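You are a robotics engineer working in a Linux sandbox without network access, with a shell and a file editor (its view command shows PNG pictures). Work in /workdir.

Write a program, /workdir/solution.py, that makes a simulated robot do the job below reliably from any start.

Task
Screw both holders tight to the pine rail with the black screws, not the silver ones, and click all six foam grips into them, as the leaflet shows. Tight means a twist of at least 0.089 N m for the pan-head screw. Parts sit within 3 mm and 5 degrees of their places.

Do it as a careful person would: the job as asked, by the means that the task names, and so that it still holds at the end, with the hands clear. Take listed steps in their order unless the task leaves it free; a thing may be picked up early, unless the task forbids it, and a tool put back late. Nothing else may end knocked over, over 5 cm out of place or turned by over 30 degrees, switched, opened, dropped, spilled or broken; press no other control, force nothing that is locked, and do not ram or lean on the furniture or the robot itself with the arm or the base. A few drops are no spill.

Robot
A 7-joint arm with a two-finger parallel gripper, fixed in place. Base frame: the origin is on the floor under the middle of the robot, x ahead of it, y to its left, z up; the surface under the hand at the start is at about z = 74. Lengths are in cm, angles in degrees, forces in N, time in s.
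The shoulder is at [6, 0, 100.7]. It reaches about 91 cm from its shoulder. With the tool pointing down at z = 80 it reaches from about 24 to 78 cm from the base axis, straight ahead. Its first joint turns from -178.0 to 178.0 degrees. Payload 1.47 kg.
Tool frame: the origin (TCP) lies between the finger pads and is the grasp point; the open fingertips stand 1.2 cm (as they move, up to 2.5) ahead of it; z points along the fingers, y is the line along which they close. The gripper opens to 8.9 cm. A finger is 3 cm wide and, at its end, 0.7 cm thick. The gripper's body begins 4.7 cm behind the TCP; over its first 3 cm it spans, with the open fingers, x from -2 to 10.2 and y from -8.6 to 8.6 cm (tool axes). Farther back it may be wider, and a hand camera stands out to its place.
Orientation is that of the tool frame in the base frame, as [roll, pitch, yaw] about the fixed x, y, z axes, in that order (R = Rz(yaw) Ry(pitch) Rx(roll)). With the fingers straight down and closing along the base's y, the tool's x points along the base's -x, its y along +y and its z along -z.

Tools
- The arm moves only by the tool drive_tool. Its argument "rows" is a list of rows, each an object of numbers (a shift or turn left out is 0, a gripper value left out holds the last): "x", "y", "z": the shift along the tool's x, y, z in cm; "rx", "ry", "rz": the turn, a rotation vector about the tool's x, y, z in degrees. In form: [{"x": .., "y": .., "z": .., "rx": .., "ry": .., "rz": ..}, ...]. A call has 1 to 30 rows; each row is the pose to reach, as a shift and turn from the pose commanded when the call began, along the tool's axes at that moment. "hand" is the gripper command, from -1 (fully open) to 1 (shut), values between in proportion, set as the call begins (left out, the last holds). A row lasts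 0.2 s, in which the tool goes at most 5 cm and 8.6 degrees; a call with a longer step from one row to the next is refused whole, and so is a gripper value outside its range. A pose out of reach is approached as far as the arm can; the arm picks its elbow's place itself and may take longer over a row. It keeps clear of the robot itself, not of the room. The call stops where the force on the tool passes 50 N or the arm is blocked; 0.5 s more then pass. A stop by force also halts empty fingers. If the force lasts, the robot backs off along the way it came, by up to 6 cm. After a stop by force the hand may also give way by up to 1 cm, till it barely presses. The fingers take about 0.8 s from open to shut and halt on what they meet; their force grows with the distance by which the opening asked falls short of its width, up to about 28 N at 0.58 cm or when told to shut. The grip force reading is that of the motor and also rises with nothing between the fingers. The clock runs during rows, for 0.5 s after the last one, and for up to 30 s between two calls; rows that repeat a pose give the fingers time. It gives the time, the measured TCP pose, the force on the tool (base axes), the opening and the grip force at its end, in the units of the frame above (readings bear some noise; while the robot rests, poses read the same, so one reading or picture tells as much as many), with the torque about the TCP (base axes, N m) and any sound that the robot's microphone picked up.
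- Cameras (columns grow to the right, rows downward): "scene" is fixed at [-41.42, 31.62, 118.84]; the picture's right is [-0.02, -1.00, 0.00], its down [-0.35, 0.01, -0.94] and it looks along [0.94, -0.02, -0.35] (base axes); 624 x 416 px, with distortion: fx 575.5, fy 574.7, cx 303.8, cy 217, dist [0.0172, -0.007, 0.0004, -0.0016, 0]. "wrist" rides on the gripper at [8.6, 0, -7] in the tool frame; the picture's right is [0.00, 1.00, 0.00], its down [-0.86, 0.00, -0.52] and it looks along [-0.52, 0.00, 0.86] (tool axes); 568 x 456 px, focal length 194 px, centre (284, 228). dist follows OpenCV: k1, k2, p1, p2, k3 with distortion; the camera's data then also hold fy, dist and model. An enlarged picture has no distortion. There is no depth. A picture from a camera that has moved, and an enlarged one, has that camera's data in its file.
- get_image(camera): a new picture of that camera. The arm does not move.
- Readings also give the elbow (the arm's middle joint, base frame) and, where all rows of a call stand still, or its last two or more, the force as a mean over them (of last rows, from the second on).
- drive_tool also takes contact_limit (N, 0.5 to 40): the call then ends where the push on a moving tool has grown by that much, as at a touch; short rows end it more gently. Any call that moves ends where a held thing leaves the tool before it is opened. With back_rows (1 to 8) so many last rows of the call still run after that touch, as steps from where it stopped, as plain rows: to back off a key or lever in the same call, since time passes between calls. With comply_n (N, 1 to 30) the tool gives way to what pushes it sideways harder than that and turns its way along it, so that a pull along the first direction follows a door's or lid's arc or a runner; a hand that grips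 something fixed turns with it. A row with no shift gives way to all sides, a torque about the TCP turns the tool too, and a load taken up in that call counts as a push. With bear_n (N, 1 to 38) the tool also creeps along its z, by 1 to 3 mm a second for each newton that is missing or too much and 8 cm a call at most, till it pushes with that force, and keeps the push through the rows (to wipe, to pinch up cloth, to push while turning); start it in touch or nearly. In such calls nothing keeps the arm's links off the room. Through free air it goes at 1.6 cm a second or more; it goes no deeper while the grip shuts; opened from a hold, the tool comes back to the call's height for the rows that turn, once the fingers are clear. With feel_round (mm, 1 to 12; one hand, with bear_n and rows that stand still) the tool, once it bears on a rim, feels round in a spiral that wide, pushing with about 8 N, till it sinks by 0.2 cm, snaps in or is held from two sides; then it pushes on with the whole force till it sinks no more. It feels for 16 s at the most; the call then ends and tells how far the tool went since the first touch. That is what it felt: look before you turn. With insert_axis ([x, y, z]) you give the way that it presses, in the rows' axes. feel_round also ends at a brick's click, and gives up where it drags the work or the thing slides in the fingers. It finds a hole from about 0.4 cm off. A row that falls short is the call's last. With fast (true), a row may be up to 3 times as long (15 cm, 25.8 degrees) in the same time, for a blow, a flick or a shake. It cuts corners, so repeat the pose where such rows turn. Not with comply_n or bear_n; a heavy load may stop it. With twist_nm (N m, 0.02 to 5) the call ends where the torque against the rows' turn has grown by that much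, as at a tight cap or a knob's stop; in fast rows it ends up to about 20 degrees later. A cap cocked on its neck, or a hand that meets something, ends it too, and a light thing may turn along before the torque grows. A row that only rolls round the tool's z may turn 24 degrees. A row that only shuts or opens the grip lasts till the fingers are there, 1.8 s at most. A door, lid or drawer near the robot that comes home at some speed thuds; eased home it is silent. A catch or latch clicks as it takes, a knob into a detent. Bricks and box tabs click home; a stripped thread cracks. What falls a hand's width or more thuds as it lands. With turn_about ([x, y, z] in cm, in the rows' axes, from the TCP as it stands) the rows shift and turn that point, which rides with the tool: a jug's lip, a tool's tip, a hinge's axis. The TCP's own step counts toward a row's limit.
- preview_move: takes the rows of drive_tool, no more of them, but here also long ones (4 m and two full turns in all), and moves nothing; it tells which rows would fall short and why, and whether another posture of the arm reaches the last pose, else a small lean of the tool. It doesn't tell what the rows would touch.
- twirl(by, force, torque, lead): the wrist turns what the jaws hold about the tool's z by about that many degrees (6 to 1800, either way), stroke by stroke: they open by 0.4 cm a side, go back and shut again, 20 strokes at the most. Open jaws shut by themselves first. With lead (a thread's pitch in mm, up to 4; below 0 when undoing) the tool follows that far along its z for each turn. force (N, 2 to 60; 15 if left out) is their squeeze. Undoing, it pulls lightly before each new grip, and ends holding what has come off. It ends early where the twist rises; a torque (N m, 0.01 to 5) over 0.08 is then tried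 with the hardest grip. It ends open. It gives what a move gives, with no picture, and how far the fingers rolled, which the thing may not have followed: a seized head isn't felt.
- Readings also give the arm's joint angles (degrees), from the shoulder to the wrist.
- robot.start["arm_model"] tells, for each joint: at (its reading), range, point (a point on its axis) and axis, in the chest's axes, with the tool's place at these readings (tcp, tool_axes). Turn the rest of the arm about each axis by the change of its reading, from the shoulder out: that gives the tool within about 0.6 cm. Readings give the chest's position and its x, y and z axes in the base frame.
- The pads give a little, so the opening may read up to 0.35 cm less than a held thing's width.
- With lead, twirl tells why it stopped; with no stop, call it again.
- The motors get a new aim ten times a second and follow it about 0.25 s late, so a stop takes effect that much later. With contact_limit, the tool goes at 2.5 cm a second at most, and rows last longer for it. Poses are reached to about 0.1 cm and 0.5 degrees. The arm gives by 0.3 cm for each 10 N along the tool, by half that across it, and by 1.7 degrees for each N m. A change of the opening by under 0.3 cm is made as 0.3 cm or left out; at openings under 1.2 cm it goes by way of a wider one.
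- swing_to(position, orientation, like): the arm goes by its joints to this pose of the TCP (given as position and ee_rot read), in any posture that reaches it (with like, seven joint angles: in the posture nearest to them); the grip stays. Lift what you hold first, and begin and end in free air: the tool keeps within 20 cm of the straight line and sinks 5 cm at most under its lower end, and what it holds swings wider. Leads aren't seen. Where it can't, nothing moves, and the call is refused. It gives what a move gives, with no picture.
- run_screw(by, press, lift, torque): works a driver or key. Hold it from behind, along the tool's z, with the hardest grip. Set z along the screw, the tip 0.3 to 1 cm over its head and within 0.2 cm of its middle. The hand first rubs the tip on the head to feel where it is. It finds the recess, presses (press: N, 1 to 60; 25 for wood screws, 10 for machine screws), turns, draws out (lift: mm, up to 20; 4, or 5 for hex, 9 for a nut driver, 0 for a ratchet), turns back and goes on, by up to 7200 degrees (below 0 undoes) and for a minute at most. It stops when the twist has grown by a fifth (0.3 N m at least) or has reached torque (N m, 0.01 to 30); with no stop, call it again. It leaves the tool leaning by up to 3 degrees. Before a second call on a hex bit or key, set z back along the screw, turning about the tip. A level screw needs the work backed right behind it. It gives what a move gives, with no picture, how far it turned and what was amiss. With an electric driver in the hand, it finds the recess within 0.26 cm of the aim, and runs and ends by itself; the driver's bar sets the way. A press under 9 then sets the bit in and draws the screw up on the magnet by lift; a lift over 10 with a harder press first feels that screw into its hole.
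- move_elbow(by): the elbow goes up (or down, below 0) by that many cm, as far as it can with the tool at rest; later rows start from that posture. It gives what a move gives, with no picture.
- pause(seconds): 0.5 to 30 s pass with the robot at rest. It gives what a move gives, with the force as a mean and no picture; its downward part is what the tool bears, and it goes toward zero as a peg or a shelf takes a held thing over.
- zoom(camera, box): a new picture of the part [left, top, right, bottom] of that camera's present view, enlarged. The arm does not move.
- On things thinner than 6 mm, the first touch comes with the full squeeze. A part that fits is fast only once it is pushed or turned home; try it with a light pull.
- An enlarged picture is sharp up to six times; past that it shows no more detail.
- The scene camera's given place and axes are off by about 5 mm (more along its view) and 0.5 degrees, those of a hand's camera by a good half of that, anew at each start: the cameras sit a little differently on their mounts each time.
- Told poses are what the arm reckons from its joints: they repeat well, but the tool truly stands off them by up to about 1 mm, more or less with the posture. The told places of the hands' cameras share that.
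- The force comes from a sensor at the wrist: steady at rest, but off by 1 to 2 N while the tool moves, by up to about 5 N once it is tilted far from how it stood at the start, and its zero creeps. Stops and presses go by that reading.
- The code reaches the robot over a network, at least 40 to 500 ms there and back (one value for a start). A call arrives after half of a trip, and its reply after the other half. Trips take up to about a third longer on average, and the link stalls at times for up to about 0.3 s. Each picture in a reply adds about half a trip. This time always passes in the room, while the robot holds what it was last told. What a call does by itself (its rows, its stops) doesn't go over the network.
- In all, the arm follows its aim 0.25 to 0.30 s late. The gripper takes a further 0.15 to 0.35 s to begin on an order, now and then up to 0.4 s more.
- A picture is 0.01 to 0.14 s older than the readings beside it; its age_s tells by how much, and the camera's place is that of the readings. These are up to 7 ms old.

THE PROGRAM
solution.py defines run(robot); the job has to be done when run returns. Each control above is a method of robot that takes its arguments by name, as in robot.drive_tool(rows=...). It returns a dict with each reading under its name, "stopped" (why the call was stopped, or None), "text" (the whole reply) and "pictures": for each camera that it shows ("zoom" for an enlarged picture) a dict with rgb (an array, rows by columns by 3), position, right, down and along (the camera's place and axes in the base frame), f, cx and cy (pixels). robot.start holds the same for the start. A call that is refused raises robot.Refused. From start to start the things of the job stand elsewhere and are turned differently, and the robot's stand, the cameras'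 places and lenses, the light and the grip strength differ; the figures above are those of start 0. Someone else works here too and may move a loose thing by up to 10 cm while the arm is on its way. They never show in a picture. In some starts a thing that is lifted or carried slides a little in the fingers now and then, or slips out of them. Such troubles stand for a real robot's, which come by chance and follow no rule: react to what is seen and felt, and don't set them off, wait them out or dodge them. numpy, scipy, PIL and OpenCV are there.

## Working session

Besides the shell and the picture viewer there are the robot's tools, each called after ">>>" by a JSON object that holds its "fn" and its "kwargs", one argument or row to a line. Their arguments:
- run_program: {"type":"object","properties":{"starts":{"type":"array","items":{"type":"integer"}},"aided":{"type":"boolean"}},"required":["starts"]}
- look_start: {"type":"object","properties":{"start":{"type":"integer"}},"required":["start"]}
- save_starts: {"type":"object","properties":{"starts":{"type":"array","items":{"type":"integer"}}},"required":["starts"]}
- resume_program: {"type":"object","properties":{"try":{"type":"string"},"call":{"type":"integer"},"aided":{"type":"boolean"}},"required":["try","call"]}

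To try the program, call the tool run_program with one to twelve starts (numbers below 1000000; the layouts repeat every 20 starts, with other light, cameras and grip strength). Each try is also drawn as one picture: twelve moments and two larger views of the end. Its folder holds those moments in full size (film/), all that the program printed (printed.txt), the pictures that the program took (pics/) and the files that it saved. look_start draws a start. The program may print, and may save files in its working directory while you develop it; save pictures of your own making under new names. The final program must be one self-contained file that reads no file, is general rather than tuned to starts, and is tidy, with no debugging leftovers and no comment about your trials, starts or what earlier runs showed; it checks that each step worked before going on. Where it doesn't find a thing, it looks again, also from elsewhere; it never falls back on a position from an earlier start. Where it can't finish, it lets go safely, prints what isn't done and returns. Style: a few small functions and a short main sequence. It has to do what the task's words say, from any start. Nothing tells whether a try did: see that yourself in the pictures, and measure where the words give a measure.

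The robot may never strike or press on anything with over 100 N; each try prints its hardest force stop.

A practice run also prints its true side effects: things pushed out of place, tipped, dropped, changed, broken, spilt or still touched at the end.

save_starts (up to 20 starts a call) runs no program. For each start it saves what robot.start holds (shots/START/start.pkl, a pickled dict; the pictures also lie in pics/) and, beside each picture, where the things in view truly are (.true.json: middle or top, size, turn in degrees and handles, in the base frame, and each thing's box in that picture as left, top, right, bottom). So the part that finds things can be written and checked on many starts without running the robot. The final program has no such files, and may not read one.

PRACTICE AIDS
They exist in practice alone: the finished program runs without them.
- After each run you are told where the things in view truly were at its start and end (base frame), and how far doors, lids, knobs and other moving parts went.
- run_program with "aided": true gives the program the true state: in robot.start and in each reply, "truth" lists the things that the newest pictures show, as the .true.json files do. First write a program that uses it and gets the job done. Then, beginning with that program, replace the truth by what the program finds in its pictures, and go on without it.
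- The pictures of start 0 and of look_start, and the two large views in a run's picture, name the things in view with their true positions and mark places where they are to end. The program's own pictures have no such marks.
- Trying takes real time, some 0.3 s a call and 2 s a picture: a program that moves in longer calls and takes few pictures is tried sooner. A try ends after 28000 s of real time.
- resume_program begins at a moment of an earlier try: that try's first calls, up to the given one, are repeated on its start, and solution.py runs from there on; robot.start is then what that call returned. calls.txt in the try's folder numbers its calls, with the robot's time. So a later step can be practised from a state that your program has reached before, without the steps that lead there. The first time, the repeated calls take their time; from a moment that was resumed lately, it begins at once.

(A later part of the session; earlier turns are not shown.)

```bash
cd /workdir && sed -n 294,324p runs/144_start151/log.txt | cut -c1-170; ls runs/144_start151 | grep -E "^fit1[01]" | tail -12 | tr '\n' ' '; echo; sed -n 8,84p runs/144_start152/log.txt | cut -c1-170 | grep -v scores; cat dev/mo.py; cat dev/lib.py
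```

```text
!! drop foam grip 1094 [-4. -7. 14.]
    1095 heard: thud
Trouble: the held thing left the tool.
  scores leaflet [0.79]
  scores screwdriver [0.56]
  scores holder []
  scores foam grip [0.65 0.43]
  scores screw [0.86 0.84 0.84 0.82 0.42 0.31]
survey 1135 leafle -6,17; screwd 42,-2; holder ; foam g 1,-8; screw 19,-23 20,-13 33,-22 26,-23;
  fit 1140 foam g 2 0.18 [-0.2   0.64 -0.2 ] [ 3. -3. 90.] err [ 0.01 -0.31 -0.33] tilt 88 yaw 84
  fit 1140 foam g 2 0.27 [-0.28  0.93  0.24] [-69. -26. 102.] err [ 0.45 -0.02 -0.26] tilt 88 yaw 84
Trouble: a foam grip is not where it was seen.
  scores leaflet [0.79]
  scores screwdriver [0.56]
  scores holder []
  scores foam grip [0.42 0.63]
  scores screw [0.86 0.84 0.83 0.81 0.47 0.3 ]
survey 1179 leafle -6,17; screwd 42,-2; holder ; foam g -25,28; screw 19,-23 33,-22 20,-13 26,-23;
  fit 1185 foam g 2 0.0 [0. 0. 0.] [0. 0. 0.] err [-8.51 28.5  -5.93] tilt 0 yaw -0
  fit 1185 foam g 2 0.0 [-0.29 -0.55  0.  ] [ 0. -0. 25.] err [-8.11 28.13 -5.64] tilt 0 yaw -0
Trouble: a foam grip is not where it was seen.
  scores leaflet [0.78]
  scores screwdriver [0.56]
  scores holder []
  scores foam grip [0.69 0.52]
  scores screw [0.85 0.84 0.84 0.79 0.37 0.3 ]
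survey 1222 leafle -5,17; screwd 42,-2; holder ; foam g 1,-8; screw 19,-23 20,-13 33,-22 26,-23;
  fit 1227 foam g 2 0.08 [ 0.03  0.34 -0.42] [-96.  -0.   0.] err [-0.4  -0.61 -0.56] tilt 88 yaw 84
  fit 1227 foam g 2 0.25 [0.04 0.84 0.4 ] [-78. -17. 116.] err [ 0.42 -0.1  -0.57] tilt 88 yaw 84
Trouble: a foam grip is not where it was seen.
  scores leaflet [0.78]
fit1084_1.jpg fit1084_1.pkl fit1087_0.jpg fit1087_0.pkl fit1140_0.jpg fit1140_0.pkl fit1140_1.jpg fit1140_1.pkl fit1185_0.jpg fit1185_0.pkl fit1185_1.jpg fit1185_1.pkl 
STAGE look_over call 78 time 101.7 cpu 6
STAGE clear_jig call 78 time 101.7 cpu 6
  fit 87 holder 2 0.71 [-0.28 -0.02  0.  ] [-0.  0.  1.] err [ 0.06  0.03 -0.09] tilt 0 yaw -71
  take holder -1.6 0 False 3.4 5.0 [ 0.  0. -1.]
  fit 90 holder 1 0.3 [0.09 0.48 0.  ] [-0. -0.  1.] err [ 5.09  0.38 -0.09] tilt 0 yaw -72
  lowered 1.48
Trouble: the fingers met something beside a holder.
survey 128 leafle 4,18; screwd 36,0; holder 9,-17 -10,-17; foam g -21,-22 -41,-4 -49,8 -28,-18 -20,-10 -16,10; screw 49,-16 35,-23 18,-16 24,-10;
  fit 137 holder 2 0.7 [-0.31  0.27 -0.01] [0. 0. 0.] err [-0.02  0.11 -0.1 ] tilt 0 yaw -72
  fit 137 holder 2 0.67 [ 0.   -0.01 -0.04] [-0.  0. -0.] err [-0.02  0.11 -0.13] tilt 0 yaw -72
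  take holder -1.6 0 False 3.4 5.0 [ 0.  0. -1.]
  fit 140 holder 1 0.77 [ 0.01  0.03 -0.  ] [-0.  0.  0.] err [-0.05  0.11 -0.1 ] tilt 0 yaw -72
  lowered 0.02
!! drop holder 147 [-11.  -8.   5.]
Trouble: the held thing left the tool.
survey 186 leafle 4,18; screwd 36,0; holder 9,-17 -14,-12; foam g -21,-22 -41,-4 -49,8 -28,-18 -16,10 -17,-8; screw 49,-16 35,-23 18,-16 24,-10;
  fit 193 holder 2 0.29 [-0.2   0.59 -0.  ] [-0. -0. -7.] err [ 0.07 -0.12 -0.39] tilt 90 yaw -15
  fit 193 holder 2 0.49 [0.33 2.75 3.21] [ 88. -10.   4.] err [ 0.01  0.14 -0.09] tilt 90 yaw -15
  take holder 4.9 0 False 2.9 4.5 [-0.13 -0.48 -0.87]
  fit 197 holder 1 0.17 [ 0.19 -0.02 -0.17] [-1. -3. -0.] err [ 0.17  0.46 -0.19] tilt 84 yaw -20
Trouble: a holder has been moved.
survey 235 leafle 4,18; screwd 36,0; holder 9,-17 -14,-13; foam g -21,-22 -41,-4 -49,8 -28,-18 -16,10 -18,-9; screw 49,-16 35,-23 18,-16 24,-10;
  fit 240 holder 2 0.27 [-0.04  0.77 -0.  ] [ 0.  0. -6.] err [ 0.03 -0.24 -0.39] tilt 90 yaw -21
  fit 240 holder 2 0.42 [ 0.22  0.03 -0.48] [16. -2. -2.] err [ 0.15  0.53 -0.99] tilt 90 yaw -21
  take holder -1.6 0 False 3.4 5.0 [ 0.  0. -1.]
  fit 243 holder 1 0.07 [-0.42  0.18 -0.04] [0. 0. 1.] err [ 0.48  0.23 -0.99] tilt 90 yaw -21
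Trouble: a holder has been moved.
survey 283 leafle 4,18; screwd 36,0; holder 9,-17 -14,-13; foam g -41,-4 -49,8 -21,-22 -28,-18 -16,10 -18,-9; screw 49,-16 35,-23 24,-10 18,-16;
  fit 290 holder 2 0.27 [-0.04  0.75 -0.  ] [ 0.  0. -6.] err [ 0.03 -0.22 -0.39] tilt 90 yaw -21
  fit 290 holder 2 0.43 [-0.13 -0.09 -0.44] [-7.  5. -0.] err [-0.17 -0.46 -0.86] tilt 90 yaw -21
  take holder -1.6 0 False 3.4 5.0 [ 0.  0. -1.]
  fit 293 holder 1 0.14 [-0.01  0.26  0.03] [ 0.  0. -0.] err [-0.23 -0.71 -0.86] tilt 90 yaw -21
Trouble: a holder has been moved.
survey 333 leafle 4,18; screwd 36,0; holder 9,-17 -24,-14; foam g -41,-4 -49,8 -21,-22 -16,10 -17,-13 -7,-14; screw 35,-23 49,-16 18,-16 24,-10;
  fit 340 holder 2 0.16 [ 0.36 -0.05 -0.  ] [-0.  0. -2.] err [-9.47 -0.77 -0.39] tilt 90 yaw -21
  fit 340 holder 2 0.17 [-0.2   1.69  1.27] [ 91. -14.  14.] err [-9.03 -2.06 -2.24] tilt 90 yaw -21
Trouble: a holder is not where it was seen.
  travel off 346 0.1 [ 56.  -0. -52. 104.  -1.  65.   0.] [  4.  -0.  -0. 105.   0.  65.  -0.]
survey 380 leafle 4,18; screwd 36,0; holder 9,-17 -14,-13; foam g -41,-4 -49,8 -21,-22 -28,-18 -16,10 -18,-9; screw 49,-16 18,-16 35,-23 24,-10;
  fit 388 holder 2 0.31 [-0.07  0.69 -0.  ] [ 0.  0. -7.] err [ 0.08 -0.17 -0.39] tilt 90 yaw -21
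  fit 388 holder 2 0.69 [ 0.   -3.22  3.36] [ -6. 123. 119.] err [-0.04  0.1  -0.1 ] tilt 90 yaw -21
  take holder 4.9 0 False 2.9 4.5 [ 0.17  0.47 -0.87]
  fit 392 holder 1 0.85 [-0.02 -0.    0.05] [ 0. -0.  0.] err [-0.09  0.06 -0.1 ] tilt 90 yaw -21
  lowered 2.67
Trouble: the fingers met something beside a holder.
import sys,cv2,glob,numpy as np,os
# mo.py cols scale glob...
if os.path.exists('/workdir/tmp/a.png'): os.remove('/workdir/tmp/a.png')
c,s=int(sys.argv[1]),float(sys.argv[2]); fs=[f for g in sys.argv[3:] for f in sorted(glob.glob('/workdir/runs/'+g+'*')) if f[-3:] in ('jpg','png')]
ims=[cv2.putText(cv2.resize(cv2.imread(f),(568,456)),f.split('start')[-1][:-4],(3,28),0,1,(255,255,0),2) for f in fs]
ims+=[0*ims[0]]*(-len(ims)%c)
cv2.imwrite('/workdir/tmp/a.png',cv2.resize(np.vstack([np.hstack(ims[k:k+c]) for k in range(0,len(ims),c)]),None,fx=s,fy=s,interpolation=cv2.INTER_AREA)); print(len(fs))
import sys, glob, pickle, time
for f in sorted(glob.glob('/workdir/src/*.py')): exec(compile(open(f).read(), f, 'exec'))
np.set_printoptions(precision=2, suppress=True, linewidth=170)
def load(f): return pickle.load(open(f,'rb'))
def oldview(f, mount=np.zeros(6)):
    d=load(f); T=np.eye(4); T[:3,:3]=d['R']; T[:3,3]=d['p']
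    return View(d['pic'],np.array(mount),T,d['rep']['gripper_width'])
def mont(ims, cols, out, scale=1):
    w=max(i.shape[1] for i in ims); h=max(i.shape[0] for i in ims)
    M=np.zeros((h*((len(ims)+cols-1)//cols),w*cols,3),np.uint8)
    for k,i in enumerate(ims):
        if i.ndim==2: i=np.dstack([i]*3)
        M[k//cols*h:k//cols*h+i.shape[0],k%cols*w:k%cols*w+i.shape[1]]=np.clip(i,0,255)
    if scale!=1: M=cv2.resize(M,None,fx=scale,fy=scale,interpolation=cv2.INTER_AREA)
    cv2.imwrite(out,M[...,::-1])
def draw(view, *items, gamma=.6):
    im=np.ascontiguousarray((255*(view.rgb/255.)**gamma).astype(np.uint8))
    for k,(shape,pose) in enumerate(items):
        _,px,n=outline(view,shape,pose,np.ones(im.shape[:2],np.uint8))
        for p in np.round(px).astype(int):
            if 0<=p[0]<im.shape[1] and 0<=p[1]<im.shape[0]: im[p[1],p[0]]=[(255,0,0),(0,255,0),(0,128,255)][k%3]
    return im
M1=np.array([-0.098, 0.058, 0.422, 0.371, -0.016, 0.299])
def view(f):
    d=load(f); v=View(d['picture'],np.zeros(6),d['tool'],d['width']); v.eye=d['eye']; v.axes=d['axes']; return v
def truths(s):
    T=list(load(f'/workdir/surv/{s}/truth.pkl').values())
    tr=[t for t in T if t['name']=='rack top rail'][0]
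    R=level([*tr['centre'][:2],74],tr['yaw'])
    if axis(R,Y)@origin(R)<0: R=R@turn(180*Z)
    return R,T
def rect(v,pose,hx,hy,s,g=1,gamma=.6):
    G=grid(pose,hx,hy,1/s); im=np.ascontiguousarray((255*(sample(v.rgb,v.pixels(G))/255.)**gamma).astype(np.uint8)[::-1]); o=im.copy(); h,w=im.shape[:2]
    for x in np.arange(-(hx//g)*g,hx,g): c=int(round(w//2+x*s)); o[:,c]=(0,255,255) if x else (255,0,0); cv2.putText(o,'%g'%x,(c+2,10),0,.35,(255,255,0))
    for y in np.arange(-(hy//g)*g,hy,g): c=min(h-1,int(round(h//2-y*s))); o[c]=(0,255,255) if y else (255,0,0); cv2.putText(o,'%g'%y,(2,c-2),0,.35,(255,255,0))
    return cv2.addWeighted(im,.6,o,.4,0)
SCORES=[]
import types
def DEBUG(*a): pass
def bench_of(file, start, viewfile=None):
    s = load(file); s = s[3] if isinstance(s, tuple) else s
    st = dict(load(f'/workdir/shots/{start % 20}/start.pkl')); st.update(s['st'])
    b = Bench(Arm(types.SimpleNamespace(start=st, Refused=KeyboardInterrupt))); b.arm.mount = s['mount']; vars(b).update(s['d'])
    for k in ('loose', 'fitted'):
        for n, v in s[k]:
            p = globals()[n](v['pose']); vars(p).update(v); getattr(b, k).append(p)
    b.held = None if s['held'] is None else b.loose[s['held']]
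    if viewfile:
        v = view(viewfile); b.arm.pose, b.arm.width = v.tool, v.width; b.arm.joints = b.arm.chain.posture(v.tool)
    return b
```

```bash
cd /workdir && cat src/b_shapes.py src/d_vision.py
```

```text
# ---------------------------------------------------------------- shapes, as lists of convex pieces

# The rail's frame: x along it to the right, y away from the robot, z up from the bench top.
BENCH_HEIGHT, LEDGE, RAIL_TOP, SEAT = 74.0, 1.7, 3.8, 3.5
HOLDER_AT, HOLE_AT, SLOT_AT = (-11.5, 11.5), (-9.3, 9.3), (-5.2, 0.0, 5.2)
HOLES = [np.array([holder + hole, 0, SEAT]) for holder in HOLDER_AT for hole in HOLE_AT]
JIG = [box((-26.2, 26.2), (-6.5, 6.5), (0, .6))] + [box((s * 19, s * 26.2), (-6.5, 6.5), (0, LEDGE)) for s in (-1, 1)]
RAIL = [box((-24, 24), (-4.45, 4.45), (0, RAIL_TOP))]
# What stands round the jig: the bench top, the carton, the screw block, the wall and the next workplace.
BENCH_TOP = box((-58, 52), (-27, 38), (-10, -.3))
STATION = [box((-42.2, -31.7), (-22, -14), (0, 1.6)), box((26.8, 40.2), (-16.9, -13.1), (0, 2.2)),
           box((52.8, 70), (-90, 90), (-10, 90)), box((-99, -59), (-24, 3), (0, 5))]
# Where things may stand before the bench has been looked over.
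UNSEEN = [box((-58, 52), (-27, 38), (0, 6.5)), box((-58, 52), (12, 38), (0, 27)), box((27.5, 52), (-27, 38), (0, 23))]
# Where the hand goes to look at the rail's holes: point, yaw, lean, and the holes' numbers.
SIGHTINGS = [((0, -8, 24), 90, 15, (0, 1, 2, 3)), ((-14, 0, 13), 180, 0, (0,)), ((4.5, 0, 11), 180, 0, (1, 2)),
             ((-3, 0, 14), 180, -20, (1, 2)), ((6, -2, 12), 165, 35, (1, 2)), ((-6, -2, 12), 15, 35, (1, 2)),
             ((-4.5, 0, 11), 0, 0, (1, 2)), ((3, 0, 14), 0, -20, (1, 2)), ((13, 0, 13), 0, 0, (3,))]
HOME, NEXT_LEAFLET = hand_at((0, -12, 26), 90, 15), shift((-51, 20, 0))
# A leaflet's origin is the middle of its lower edge; its sheet leans back along y.
SHEET, SHEET_LEAN = [box((-21, 21), (0, 29.7), (-5, 0))], turn(62 * X)
# A holder's origin is under its middle.
HOLDER_TOP, TAB, SLOT_FLOOR, FOAM_TOP = 6.0, 0.4, 1.7, 5.9
HOLDER = [box((-10.4, 10.4), (-1.7, 1.7), (0, TAB)), box((-7.45, 7.45), (-1.7, 1.7), (0, SLOT_FLOOR))] + [
    box((side * a, side * b), (-1.7, 1.7), (0, HOLDER_TOP))
    for side in (-1, 1) for a, b in ((1.15, 4.05), (6.35, 7.45))]
# Once seated, its foot shows as one with the dark gap round it.
SUNK_HOLDER = [np.maximum(piece, (-99, -99, RAIL_TOP - SEAT))
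               for piece in [np.vstack([HOLDER[0], box((-10.45, 10.45), (-1.77, 1.77), (0,))]), *HOLDER[1:]]]
# A foam grip's origin is its middle; z points to the notch, y runs along the notch.
FOAM = [prism([(side * x, z) for side in (-1, 1) for x, z in ((1.15, -2.1), (1.3, -1.95), (1.3, 2.1))], (-1.4, 1.4))]
# A screw's origin is the middle of its head; z points away from the tip.
SCREW_TIP = 1.78
SCREW = [lathe((.45, -.19), (.45, .1), (.36, .2)), lathe((.235, -.19), (.235, -1.66), (.16, -SCREW_TIP))]
PILOT_HOLE, SCREW_HEAD = [lathe((.278, 0))], [lathe((.29, .2)), lathe((.365, .2))]
# The driver's origin is the tip of its bit; z points up the handle.
HANDLE = [np.array([16.6 * Z + corner * ((1.55, 1.55, 4.9) + 0.5 * way / norm(way))
                    for corner in box(*[(-1, 1)] * 3) for way in box(*[(0, 1)] * 3)[1:]])]
BIT = [lathe((.05, .06), (.25, .7), (.29, 1.1), (.29, 1.5))]
DRIVER = HANDLE + BIT + [lathe((.33, 1.5), (.33, 8.6)), lathe((.8, 8.6), (3.2, 9.7), (3.2, 10.7))]
# Its block, in the frame of the driver as it stands in the block's socket.
DRIVER_REST, BLOCK_TOP = 0.6, 6.4
TOOL_BLOCK, SOCKET = [box((-5.25, 5.25), (-3.5, 3.5), (-DRIVER_REST, BLOCK_TOP))], [lathe((.56, BLOCK_TOP))]


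def fingertip(width):
    """How far the fingertips stand ahead of the TCP at an opening."""
    return np.interp(width, (0, 2.8, 4, 6, 7.5, 8.87), (2.5, 2.52, 2.44, 2.12, 1.72, 1.2))


def hand_shape(width):
    inner, tip = width / 2, fingertip(width)
    pieces = [prism(((-2.2, -4.7), (2.2, -4.7), (3.7, -15), (-3.7, -15)), (-5.1, 5.1))]
    for side in (-1, 1):
        plate = ((-1.5, tip - 3.8), (1.5, tip - 3.8), (1.5, tip - .2), (1.3, tip), (-1.3, tip), (-1.5, tip - .2))
        knuckle = box((-.7, .7), (inner * .77 + 5.3,), (tip - 6.2, tip - 7.2))
        pieces += [piece * (1, side, 1) for piece in (
            prism(plate, (inner, inner + .7)),
            box((-.75, .75), (inner + .7, inner + 1.4), (tip - 3.8, tip - .8)),
            box((-1.3, 1.3), (inner + .2, inner + 1.7), (tip - 3.8, tip - 7)),
            np.vstack([knuckle, box((-.8, .8), (inner + 1.5,), (tip - 3.9, tip - 7.2))]))]
    return pieces


# The camera and the socket on the other side of the hand, which the camera does not see.
HAND_BACK = [prism(((7.6, -8), (9.6, -6.5), (10.9, -8.7), (3.7, -15)), (-1.6, 1.6)),
             box((-5.6, -3), (-1.7, 1.7), (-12, -8.2))]


def cloud(shape):
    """Points on the edges and diagonals of a shape's pieces."""
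    pairs = np.array([pair for piece in shape for pair in itertools.combinations(piece[::len(piece) // 14 + 1], 2)])
    return np.vstack(shape + [pairs[:, 0] * part + pairs[:, 1] * (1 - part) for part in (.25, .5, .75)])


# ---------------------------------------------------------------- pictures


class View:
    """A picture and its camera. `mount` corrects the told camera: shifts and turns in its own axes."""

    def __init__(self, picture, mount, tool, width):
        self.picture, self.tool, self.width = picture, tool, width
        told = np.array([picture['right'], picture['down'], picture['along']])
        self.eye = picture['position'] + mount[:3] @ told
        self.axes = turn(mount[3:])[:3, :3].T @ told
        self.f, self.middle = picture['f'], np.array([picture['cx'], picture['cy']]) - 0.5
        self.rgb = picture['rgb']

    def pixels(self, points):
        seen = (points - self.eye) @ self.axes.T
        return seen[..., :2] / np.maximum(seen[..., 2:], 0.5) * self.f + self.middle

    def before_lens(self, points):
        """The part of a convex piece that lies in front of the camera."""
        depths = (points - self.eye) @ self.axes[2:].T - 0.5
        front, back = np.flatnonzero(depths > 0), np.flatnonzero(depths <= 0)[:, None]
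        cuts = (points[back] * depths[front] - points[front] * depths[back]) / (depths[front] - depths[back])
        return np.vstack([points[front], *cuts])

    def mask(self, shape, pose, grow=0):
        mask = np.zeros(self.rgb.shape[:2], np.uint8)
        for piece in shape:
            points = self.before_lens(apply(pose, piece))
            if len(points):
                cv2.fillConvexPoly(mask, cv2.convexHull(np.int32(self.pixels(points) * 8)), 1, shift=3)
        return cv2.dilate(mask, np.ones((2 * grow + 1,) * 2, np.uint8))

    def clear(self, things=()):
        """1 where neither the hand nor one of the things is seen."""
        hand = hand_shape(self.width), self.tool
        masks = [self.mask(shape, pose, round(1 + self.f / 200)) for shape, pose in (hand, *things)]
        return np.pad(1 - np.max(masks, 0)[2:-2, 2:-2], 2)

    def grey(self):
        return cv2.GaussianBlur(self.rgb.mean(2, dtype=np.float32), (0, 0), 0.8)

    def lightness(self):
        return np.log(self.grey() + 15) / 3

    def logs(self):
        return np.log(cv2.GaussianBlur(np.float32(self.rgb), (0, 0), 1.0) + 8).transpose(2, 0, 1)

    def woodiness(self):
        """High on wood, lit or shaded; low on black and grey things."""
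        red, _, blue = self.logs()
        return red - 0.65 * blue

    def dullness(self):
        """Low on orange things only."""
        red, green, _ = self.logs()
        return np.minimum(green - red, -0.3)

    def warmth(self):
        """Low on black, grey and white things, but not in shadows."""
        red, _, blue = self.logs()
        return red - blue

    def specks(self, tone=woodiness):
        """Low on small dark things."""
        size = round(0.04 * self.f) | 1
        return -cv2.morphologyEx(tone(self), cv2.MORPH_BLACKHAT, np.ones((size, size)))

    def grey_specks(self):
        return np.maximum(self.specks(), self.specks(View.warmth))

    def paper_edges(self):
        """Low where paper begins beyond wood."""
        return cv2.filter2D(self.warmth(), -1, np.float32([[0.25]] * 4 + [[0]] * 7 + [[-0.25]] * 4))


def sample(image, pixels):
    return cv2.remap(image, np.float32(pixels), None, cv2.INTER_LINEAR)


def grid(pose, half_x, half_y, step):
    """Points on the xy plane of a pose; rows run along y, columns along x."""
    xs, ys = (np.arange(-round(half / step), round(half / step) + 1) * step for half in (half_x, half_y))
    return apply(pose, xs[None, :, None] * X + ys[:, None, None] * Y)


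def stencil(yaw, step, frames):
    """A filter of nested rectangles, each given as half its length, half its width and the weight of its mean."""
    x, y, _ = grid(turn(-yaw * Z), *[norm(frames[-1][:2])] * 2, step).transpose(2, 0, 1)
    insides = [np.clip(np.minimum(a - abs(x), b - abs(y)) / step + 0.5, 0, 1) for a, b, _ in frames]
    rings = np.diff([0 * x] + insides, axis=0)
    return np.float32(sum(ring / ring.sum() * weight for ring, (_, _, weight) in zip(rings, frames)))


def find_jig(view):
    """The rail's frame, from the dark jig round the light rail, and how well that matches."""
    points = grid(shift([*view.eye[:2], BENCH_HEIGHT + 2]), 70, 70, 0.5)
    pixels = view.pixels(points)
    seen = sample(view.clear(), pixels)
    dark = cv2.morphologyEx(np.log(sample(view.grey(), pixels) + 8) * seen, cv2.MORPH_BLACKHAT, np.ones((11, 11)))
    dark = np.where(seen, np.minimum(dark / 0.6, 1), 0.5)
    frames = (22.5, 3.5, -1), (24.2, 4.7, 0), (26.2, 6.3, 1), (27.2, 7.5, 0), (29, 9, -0.5)
    scores = np.array([cv2.filter2D(dark, -1, stencil(yaw, 0.5, frames)) for yaw in range(180)])
    yaw, row, column = np.unravel_index(scores.argmax(), scores.shape)
    middle = points[row, column] - 2 * Z
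    return level(middle, yaw if heading(yaw + 90) @ middle > 0 else yaw + 180), scores.max()


def outline(view, shape, pose, clear):
    """Visible points on a shape's outline: in the shape's frame, in pixels, and their outward normals."""
    found = []
    for piece in shape:
        corners = view.pixels(apply(pose, piece))
        ring = cv2.convexHull(np.float32(corners), returnPoints=False)[:, 0]
        ring = np.r_[ring, ring[0]]
        sides = np.diff(corners[ring], axis=0)
        lengths = norm(sides, axis=1) + 1e-9
        places = np.interp(np.arange(1, lengths.sum() - .1, 3), np.r_[0, lengths.cumsum()], np.arange(len(ring)))
        side, part = places.astype(int), places[:, None] % 1
        normals = sides[side, ::-1] * (1, -1) / lengths[side, None]
        found.append(np.c_[piece[ring[side]] * (1 - part) + piece[ring[side + 1]] * part, normals])
    points, normals = np.hsplit(np.vstack(found + [np.zeros((1, 5))]), [3])
    pixels = view.pixels(apply(pose, points))
    keep = sample(clear & ~view.mask(shape, pose), [pixels + 2.5 * normals])[0] & sample(clear, [pixels])[0] > 0
    return points[keep], pixels[keep], normals[keep]


def slide_outline(view, pieces, pose, reach, sign, tone=View.lightness):
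    """The level shift, within `reach`, that lays the pieces' outlines on edges, and how well it does (up to 1).

    `sign` is 1 for pieces lower in `tone` than their background, -1 for higher ones, and 0 for either.
    """
    shifts = np.float32(grid(np.eye(4), reach, reach, 0.02))
    slopes = 60 * np.dstack(np.gradient(tone(view))[::-1])
    score = np.zeros(shifts.shape[:2])
    for piece in pieces:
        points, _, normals = outline(view, [piece], pose, view.clear())
        for point, (x, y) in zip(apply(pose, points), normals):
            out, along = np.tanh(sample(slopes, view.pixels(point + shifts)) @ [[x, y], [y, -x]]).transpose(2, 0, 1)
            score += (sign * out if sign else abs(out) - abs(along)) / max(len(points), 12) / len(pieces)
    return shifts[np.unravel_index(score.argmax(), score.shape)], score.max()


def find_steps(image, pixels, normals, reach):
    """Along each normal, where the image rises most steeply, and how steeply."""
    along = np.arange(-np.ceil(reach) - 1, np.ceil(reach) + 1.1, 0.5)
    lines = pixels[:, None] + along[None, :, None] * normals[:, None]
    profile = sum(sample(image, lines + k * normals[:, None, ::-1] * (1, -1)) for k in (-1.2, 0, 1.2)) / 3
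    slope, along = (profile[:, 2:] - profile[:, :-2]), along[1:-1]
    best = (slope * np.exp(-0.5 * (along / reach) ** 2))[:, 1:-1].argmax(1) + 1
    before, peak, after = (slope[np.arange(len(best)), best + k] for k in (-1, 0, 1))
    return along[best] + np.clip(0.25 * (after - before) / np.maximum(2 * peak - before - after, 1e-6), -.5, .5), peak


def fit_outline(views, shape, guess, slack, reach, tone=View.woodiness, others=()):
    """Fit a shape, lower in `tone` than its background, to its outline in the views.

    `slack` tells how far the guess may be off (shifts and turns; z is up, y the way the fingers close), `reach`
    how far to look for the outline. Returns the pose and the share of the outline that was found there.
    """
    frame = level(origin(guess), facing(views[0].tool))

    def posed(change):
        return frame @ shift(change[:3] * slack[:3]) @ turn(change[3:] * slack[3:]) @ inverse(frame) @ guess

    def misses(change):
        pose = posed(change)
        return np.concatenate([((view.pixels(apply(pose, points)) - marks) * normals).sum(1)
                               for view, points, marks, normals in edges])

    layers = [(view, view.clear(others), tone(view), view.grey()) for view in views]
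    change, share = np.zeros(6), 0.0
    for part in (1, 1, 0.5, 0.25, 0.1, 0):
        edges, spreads, count = [], [], 0
        for view, clear, toned, grey in layers:
            points, pixels, normals = outline(view, shape, posed(change), clear)
            if len(points):
                span = max(2.5, part * reach * view.f / norm(origin(guess) - view.eye))
                by_grey = part == 0 and tone is View.woodiness
                offsets, slopes = find_steps(grey if by_grey else toned, pixels, normals, span)
                sharp = slopes > (1.2 if by_grey else 0.025)
                edges.append((view, points[sharp], (pixels + offsets[:, None] * normals)[sharp], normals[sharp]))
                spreads += [span / 3] * sharp.sum()
                count += len(points)
        if len(spreads) < 8:
            return guess, 0.0
        for _ in range(3):
            miss = misses(change)
            slopes = np.array([(misses(change + 1e-3 * step) - miss) * 1e3 for step in np.eye(6)])
            weighted = slopes / (np.square(spreads) + miss ** 2) / 8
            change = change - np.linalg.solve(weighted @ slopes.T + np.eye(6), weighted @ miss + change)
        share = (np.abs(misses(change)) < 1.5).sum() / count
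    return posed(change), share


def notch_match(views, pose):
    """How well the sides of a foam grip at this pose show its notch, slit and eye (up to 1)."""
    x, z = np.meshgrid(np.arange(-1, 1.01, 0.05), np.arange(-1.85, 1.86, 0.05))
    cut = (np.hypot(x, z + 0.73) < 0.53) | ((abs(x) < np.maximum(0.6 * (z - 0.85), 0.1)) & (z > -0.73))
    matches = [0]
    for view in views:
        eye = apply(inverse(pose), view.eye)
        if abs(eye[1]) > 0.25 * norm(eye):
            face = np.dstack([x, np.full_like(x, 1.4 * np.sign(eye[1])), z])
            tone = np.log(sample(view.grey(), view.pixels(apply(pose, face))) + 8)
            marks = np.minimum(abs(tone - np.median(tone)), 0.25)
            matches.append(np.cov(marks.ravel(), cut.ravel())[0, 1] / (marks.std() * cut.std() + 1e-3))
    return sum(matches) / len(views)
```

```bash
cd /workdir && python dev/mo.py 3 0.75 144_start151/fit1140_ 144_start152/fit0090_ 144_start152/fit0087_0 144_start152/fit0388_0 144_start152/fit0392_0; cat dev/dbg.py | head -90
```

```text
6


import pickle, time, os
np.set_printoptions(precision=2, suppress=True, linewidth=170)
TRACE = open('trace.txt', 'w', buffering=1)
class Spy:
    seen = {}
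    def __init__(s, robot): s.r, s.start, s.Refused, s.calls, s.truth, s.t = robot, robot.start, robot.Refused, 0, robot.start.get('truth', []), 0
    def __getattr__(s, name):
        def call(**k):
            s.calls += 1
            rep = getattr(s.r, name)(**k)
            if rep.get('pictures'): s.truth = rep.get('truth', []); s.seen = dict(s.seen); s.seen[s.calls] = s.truth; s.seen = {k: v for k, v in s.seen.items() if k > s.calls - 45}
            s.t = rep.get('time_s', s.t)
            if 'position' in rep: TRACE.write(f"{s.calls} {name[:5]} {s.t} n{len(k.get('rows', []))} h{k.get('hand', '')!s:.5} c{k.get('contact_limit', '')} p{rep['position']} F{rep['force']} w{rep['gripper_width']} f{rep['finger_force']} {(rep.get('stopped') or '')[:50]}\n")
            for l in rep.get('text', '').split('\n'):
                if l.startswith('heard') and 'heard' not in QUIET: print('   ', s.calls, l)
            if rep.get('stopped') and not (k.get('contact_limit') and 'push' in rep['stopped'] + 'push' and 'left' not in rep['stopped']): print('   ', s.calls, 'STOPPED', rep['stopped'][:150])
            return rep
        return call
_init, _note = Arm.__init__, Arm.note
def _i(s, robot): _init(s, robot if isinstance(robot, Spy) else Spy(robot))
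def _n(s, reply):
    s.rep = reply
    return _note(s, reply)
Arm.__init__, Arm.note = _i, _n
_look = Arm.look
def _l(s, *a):
    s.last = _look(s, *a)
    return s.last
Arm.look = _l
def brief(s, tag=''):
    r = s.rep
    print(tag, r['time_s'], origin(s.pose), 'F', s.force, 'T', r['wrist_torque'], 'w', r['gripper_width'], r['finger_force'], 'q', np.round(r['joint angles']).astype(int))
Arm.brief = brief
def keep(name, view):
    pickle.dump(dict(picture=view.picture, tool=view.tool, width=view.width, eye=view.eye, axes=view.axes), open(name + '.pkl', 'wb'))
    return view
def truth(a, name=None):
    t = a.robot.get_image(camera='wrist').get('truth', [])
    return [x for x in t if name is None or name in x['name']]
def scene_zoom(a, point, k=6):
    v = View(a.robot.get_image(camera='scene')['pictures']['scene'], np.zeros(6), a.pose, a.width)
    size = np.array([624, 416]); h = size / k / 2
    m = np.clip(v.pixels(np.array(point)), h, size - h)
    a.robot.zoom(camera='scene', box=np.r_[m - h, m + h].round().astype(int).tolist())
def overlay(name, view, *items):
    im = np.ascontiguousarray((255 * (view.rgb / 255.) ** .6).astype(np.uint8))
    for k, (shape, pose) in enumerate(items):
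        for p in np.round(outline(view, shape, pose, np.ones(im.shape[:2], np.uint8))[1]).astype(int):
            cv2.circle(im, tuple(p.tolist()), 1, [(255, 0, 0), (0, 255, 0), (0, 128, 255)][k % 3], -1)
    cv2.imwrite(name + '.jpg', im[..., ::-1])
TRUE = dict(Holder=('three-s', 3), Foam=('foam', 0), Screw=('pan-head', -.79), Driver=('electric cross screwdriver', 15.3), Leaflet=('leaflet', 0))
def true_error(bench, part, pose):
    name, z = TRUE[type(part).__name__]
    c = apply(pose, z * Z)
    ts = [t for t in bench.arm.robot.truth if t['name'].startswith(name) and 'yaw' in t]
    if not ts: return ''
    t = min(ts, key=lambda t: norm(t['centre'] - c))
    return f"err {axis(inverse(bench.rail), c - t['centre'])} tilt {t['tilt']} yaw {wrap(t['yaw'] - yaw_of(axis(bench.rail, X)), 180):.0f}"
def state(bench):
    d = {k: v for k, v in vars(bench).items() if k not in ('arm', 'loose', 'fitted', 'held')}
    st = {k: bench.arm.robot.start[k] for k in ('arm_model', 'chest position')}
    return dict(d=d, st=st, mount=bench.arm.mount, held=bench.loose.index(bench.held) if bench.held in bench.loose else None,
                **{k: [(type(p).__name__, vars(p)) for p in getattr(bench, k)] for k in ('loose', 'fitted')})
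def restore(robot, file):
    s = pickle.load(open(file, 'rb')); s = s[3 if len(s) > 3 else 1] if isinstance(s, tuple) else s
    st = dict(robot.drive_tool(rows=[{}])); st.update(s['st']); st['pictures'] = robot.get_image(camera='wrist')['pictures']
    robot.start = st
    b = Bench(Arm(robot)); b.arm.mount = s['mount']; vars(b).update(s['d']); vars(b).pop('mistakes', 0)
    for k in ('loose', 'fitted'):
        for n, v in s[k]:
            p = globals()[n](v['pose']); vars(p).update(v); getattr(b, k).append(p)
    b.held = None if s['held'] is None else b.loose[s['held']]
    return b
def DEBUG(tag, *a):
    if tag == 'travel':
        arm, goal, q = a
        if abs(arm.joints - q).max() > 50 or gap(arm.pose, goal) > .4: print('  travel off', arm.robot.calls, round(gap(arm.pose, goal), 2), arm.joints.round(), q.round())
    elif tag == 'survey':
        b, found, views = a
        if b.stand is not None or 1: pickle.dump(([(v.picture, v.tool, v.width) for v in views], state(b), b.arm.robot.seen), open(f'survey{b.arm.robot.calls:04d}.pkl', 'wb')); b.arm.robot.seen = {}
        print('survey', b.arm.robot.calls, *[k.name[:6] + ' ' + ' '.join('%d,%d' % tuple(origin(inverse(b.rail) @ p.pose)[:2].round()) for p in v) + ';' for k, v in found.items()])
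    elif tag == 'fit':
        b, part, pose, share, views = a
        n = b.arm.robot.calls
        for k, v in enumerate(views):
            overlay(f'fit{n:04d}_{k}', v, (part.shape, part.pose), (part.shape, pose))
            if KEEP: keep(f'fit{n:04d}_{k}', v)
        if KEEP: pickle.dump((type(part).__name__, part.pose, pose, state(b)), open(f'pose{n:04d}.pkl', 'wb'))
```

View /workdir/tmp/a.png

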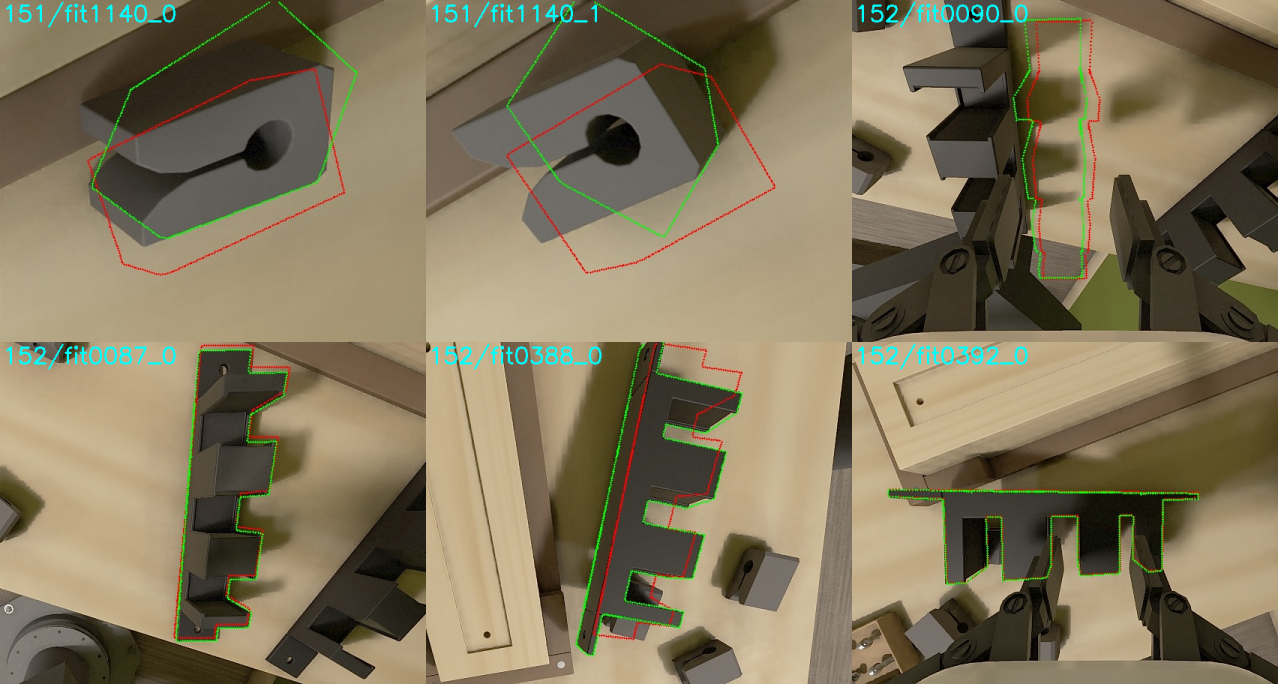

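```bash
cd /workdir && for s in 157 158; do echo == $s; grep -n -B7 -A3 "STOPPED" runs/144_start$s/log.txt | grep -v scores | cut -c1-200 | head -40; done; cat src/c_arm.py src/e_space.py
```

```text
== 157
11-  take holder -1.6 0 False 3.4 5.0 [ 0.  0. -1.]
12-  fit 85 holder 1 0.85 [-0.06  0.02  0.  ] [-0.  0. -0.] err [ 0.01 -0.06 -0.01] tilt 0 yaw -45
13-  lowered -0.01
14-  fit 93 holder H 0.97 [-0.02  0.   -0.  ] [-0.  0.  0.] err [-0.01 -0.1  -0.02] tilt 0 yaw -0
15-  hole0094 [-0.02 -0.02] 0.99
16-!! drop holder 98 [-11.   0.   4.]
17-  home 0 [-0.    0.03] 3.25
18:    103 STOPPED stopped in row 5: the force on the tool passed its limit at 51 N (the readings are from after the stop); the commanded pose is now the measured one
19-Trouble: the holder is not in the fingers as it should be.
--
92-  take holder -1.6 0 False 3.4 5.0 [ 0. -0. -1.]
93-  fit 449 holder 1 0.97 [-0.03  0.03 -0.  ] [0. 0. 0.] err [-0.15  0.02 -0.  ] tilt 0 yaw 20
94-  lowered 0.07
95-  fit 457 holder H 0.96 [-0.03 -0.    0.  ] [0. 0. 0.] err [-0.12  0.06 -0.  ] tilt 0 yaw -0
96-  hole0458 [0. 0.] 0.96
97-!! drop holder 461 [11. -0.  4.]
98-  home 0 [ 0.01 -0.05] 3.3
99:    466 STOPPED stopped in row 5: the force on the tool passed its limit at 52 N (the readings are from after the stop); the commanded pose is now the measured one
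100-Trouble: the holder is not in the fingers as it should be.
== 158
15-  take holder -1.6 0 False 3.4 5.0 [ 0.  0. -1.]
16-  fit 107 holder 1 0.95 [-0.05  0.03  0.  ] [-0.  0. -0.] err [-0.03  0.03 -0.05] tilt 0 yaw -33
17-  lowered 0.03
18-  fit 116 holder H 0.97 [ 0.04 -0.01 -0.02] [ 0. -0. -0.] err [ 0.    0.08 -0.02] tilt 0 yaw -0
19-  hole0117 [0.   0.02] 0.98
20-!! drop holder 121 [-12.  -0.   4.]
21-  home 0 [-0.01  0.  ] 3.22
22:    126 STOPPED stopped in row 5: the force on the tool passed its limit at 54 N (the readings are from after the stop); the commanded pose is now the measured one
23-Trouble: the holder is not in the fingers as it should be.
# ---------------------------------------------------------------- the arm

LEAST_BEND = 33  # of the elbow, which is straight at 23 degrees


class Trouble(Exception):
    """A step did not work."""


class Chain:
    """The arm's kinematics."""

    def __init__(self, start):
        model, chest = start['arm_model'], np.array(start['chest position'])
        self.zero, self.limits = np.array(model['at']), np.array(model['range']).T
        self.limits[0, 3] = LEAST_BEND
        self.points, self.axes = chest + model['point'], np.array([a / norm(a) for a in model['axis']])
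        self.tool = shift(chest + model['tcp']) @ turn(turn_of(np.array(model['tool_axes']).T))

    def forward(self, joints):
        """The tool's pose, and a point and the direction of each joint's axis."""
        pose, points, axes = np.eye(4), [], []
        for point, direction, angle in zip(self.points, self.axes, joints - self.zero):
            points.append(apply(pose, point))
            axes.append(axis(pose, direction))
            pose = pose @ shift(point) @ turn(direction * angle) @ shift(-point)
        return pose @ self.tool, np.array(points), np.array(axes)

    def solve(self, goal, joints, margin=0):
        """Joint angles near the given ones that reach the goal and keep a margin from their limits, or None."""
        for _ in range(30):
            joints = np.clip(joints, self.limits[0] + margin, self.limits[1] - margin)
            pose, points, axes = self.forward(joints)
            miss = np.r_[origin(goal) - origin(pose), 25 * np.radians(turn_of(goal @ inverse(pose)))]
            if norm(miss) < 0.05:
                return joints
            slopes = np.vstack([np.cross(axes, origin(pose) - points).T, 25 * axes.T])
            step = np.degrees(slopes.T @ np.linalg.solve(slopes @ slopes.T + np.eye(6), miss))
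            joints = joints + step * min(1, 25 / np.abs(step).max())
        return None

    def posture(self, goal):
        """An elbow-up posture that reaches the goal, or None."""
        bearing = yaw_of(apply(goal, -24.7 * Z) - self.points[0])
        joints = self.solve(goal, [bearing, 10, 0, 90, 0, 70, wrap(bearing - facing(goal))], 6)
        return joints if joints is not None and abs(joints[2]) < 45 and joints[5] > 0 else None


class Arm:
    """The robot's controls, in terms of poses in the base frame."""

    def __init__(self, robot):
        self.robot, self.chain, self.mount, self.heard = robot, Chain(robot.start), np.zeros(6), Counter()
        self.note(robot.start)
        self.camera = View(robot.start['pictures']['wrist'], self.mount, self.pose, self.width)

    def note(self, reply):
        self.pose = shift(reply['position'])
        self.pose[:3, :3] = Rotation.from_euler('xyz', reply['ee_rot'], degrees=True).as_matrix()
        self.joints = np.array(reply['joint angles'])
        self.width, self.squeeze = reply['gripper_width'], reply['finger_force']
        self.force, self.torque = np.array(reply.get('mean force', reply['force'])), np.array(reply['wrist_torque'])
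        self.heard.update(re.findall(r'\w+', ' '.join(re.findall('^heard(.*)', reply['text'], re.MULTILINE))))
        self.stopped = reply.get('stopped')

    def follow(self, poses, **options):
        """One call through these poses. Returns why it was stopped, or None."""
        moves = [inverse(self.pose) @ pose for pose in poses]
        rows = [dict(zip(('x', 'y', 'z', 'rx', 'ry', 'rz'), np.r_[origin(m), turn_of(m)].tolist())) for m in moves]
        self.note(self.robot.drive_tool(rows=rows, **options))
        return self.stopped

    def move(self, *goals, step=4.0, rest=0, **options):
        """Go straight from goal to goal, `step` cm a row. Returns why it was stopped, or None."""
        poses = [pose for leg in zip((self.pose, *goals), goals) for pose in between(*leg, step)] + [goals[-1]] * rest
        for first in range(0, len(poses), 30):
            stopped = self.follow(poses[first:first + 30], **options)
            if stopped or gap(self.pose, poses[first:first + 30][-1]) > 1.5:
                return stopped or 'the arm fell short'
        return None

    def centre(self, goal):
        """Close the last gap to the upright line through a pose."""
        for _ in range(5):
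            aim = raised(goal, self.pose[2, 3] - goal[2, 3])
            if gap(self.pose, aim) > 0.05:
                self.move(aim, rest=1)

    def swing(self, goal, joints):
        """Go by the joints to a posture, if the arm finds a way."""
        angles = Rotation.from_matrix(goal[:3, :3]).as_euler('xyz', degrees=True).tolist()
        with contextlib.suppress(self.robot.Refused):
            self.robot.swing_to(position=origin(goal).tolist(), orientation=angles, like=joints.tolist())
            self.note(self.robot.pause(seconds=0.5))

    def bend_elbow(self):
        """Bring back an elbow that has come straight, keeping the hand's direction."""
        if self.joints[3] < LEAST_BEND + 2:
            nearer = shift(2.5 * heading(yaw_of(self.chain.points[0] - origin(self.pose)))) @ self.pose
            self.swing(nearer, self.joints + (50 - self.joints[3]) * np.array([0, -0.5, 0, 1, 0, -0.5, 0]))

    def rest(self, seconds=0.6):
        """Stand still, and return the force on the tool."""
        for left in np.arange(seconds, 0, -6):
            self.follow([self.pose] * round(5 * min(left, 6)))
        return self.force

    def grip(self, width):
        self.follow([self.pose] * 5, hand=float(np.clip(1 - 2 * width / 8.87, -1, 1)))
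        if abs(self.width - width) > 0.15 and self.squeeze < 2:
            self.rest(1)
        return self.width

    def look(self, point=None, radius=None):
        """A wrist picture: the whole view, or enlarged to show `radius` cm round a point."""
        if point is None:
            picture = self.robot.get_image(camera='wrist')['pictures']['wrist']
        else:
            seen = apply(self.camera.tool @ inverse(self.pose), point)
            size = np.array(self.camera.rgb.shape[1::-1])
            half = size / 2 * np.clip(2.3 * radius * self.camera.f / norm(seen - self.camera.eye) / size[1], 1 / 6, 1)
            middle = np.clip(self.camera.pixels(seen), half, size - half)
            corners = np.r_[middle - half, middle + half].round().astype(int).tolist()
            picture = self.robot.zoom(camera='wrist', box=corners)['pictures']['zoom']
        return View(picture, self.mount, self.pose, self.width)


# ---------------------------------------------------------------- free space


class Space:
    """Tells where the hand can be among `things`, at one opening and with a load (points in the tool frame)."""

    def __init__(self, chain, things, width, load=np.zeros((0, 3))):
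        pieces = [(piece, pose) for shape, pose in things for piece in shape]
        self.frames = np.array([inverse(pose @ shift((piece.min(0) + piece.max(0)) / 2)) for piece, pose in pieces])
        self.halves = np.array([np.ptp(piece, axis=0) / 2 for piece, _ in pieces])
        self.chain, self.hand = chain, np.vstack([cloud(hand_shape(width) + HAND_BACK), load])
        self.margins = 0.15 + 0.07 * np.maximum(fingertip(width) - self.hand[:, 2], 0)

    def distances(self, points, boxes=slice(None)):
        frames = self.frames[boxes]
        return (abs(frames[:, :3, :3] @ points.T + frames[:, :3, 3:]) - self.halves[boxes, :, None]).max(1)

    def room(self, pose):
        """What the hand has to spare at a pose."""
        near = self.distances(apply(pose, [-4 * Z]))[:, 0] < norm(self.hand + 4 * Z, axis=1).max() + 3
        return (self.distances(apply(pose, self.hand), near) - self.margins).min(initial=3)

    def in_sight(self, point, eye):
        return self.distances(point + np.geomspace(0.02, 1, 30)[:, None] * (eye - point)).min() > 0.15

    def links_clear(self, joints):
        pose, points, _ = self.chain.forward(joints)
        bends = [points[3], points[5], points[6], apply(pose, -19 * Z)]
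        return self.distances(np.vstack([np.linspace(*link, 7) for link in zip(bends, bends[1:])])).min() > 5.5

    def posture(self, pose, spare=0.0, headroom=0.0):
        """Joint angles for a free pose from which the hand can also rise by `headroom`, or None."""
        joints = self.chain.posture(pose) if self.room(pose) > spare else None
        if joints is None or self.chain.solve(raised(pose, headroom), joints) is None or not self.links_clear(joints):
            return None
        return joints

    def allows(self, pose, spare=0.0, headroom=6.0):
        return self.posture(pose, spare, headroom) is not None

    def route(self, start, first, goal, last):
        """The lowest free way from one posture to another, as poses (up, across and down), or None."""
        count = int(max(gap(start, goal) / 3, abs(last - first).max() / 8)) + 2
        parts = np.linspace(0, 1, count)
        postures = [first + (last - first) * part for part in parts]
        turns = [self.chain.forward(joints)[0] for joints in postures]
        inward = Z - 0.7 * heading(yaw_of(origin(start) + origin(goal)))
        for height, bow in ((0, 0), (7, 0), (11, 0), (15, 0), (19, 0), (11, 7), (15, 8), (19, 10), (11, 20), (22, 22)):
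            ends = [np.maximum(origin(pose), (-999, -999, BENCH_HEIGHT + height)) for pose in (start, goal)]
            points = [ends[0] + (ends[1] - ends[0]) * k + bow * inward * (1 - (2 * k - 1) ** 4) for k in parts]
            poses = [shift(point - origin(pose)) @ pose for point, pose in zip(points, turns)]
            if all(self.room(pose) > 0.8 for pose in poses[1:-1]):
                solved = (self.chain.solve(pose, joints) for pose, joints in zip(poses, postures))
                if all(joints is not None and self.links_clear(joints) for joints in solved):
                    return [shift(ends[0] - origin(start)) @ start, *poses[1:-1], shift(ends[1] - origin(goal)) @ goal, goal]
        return None
```

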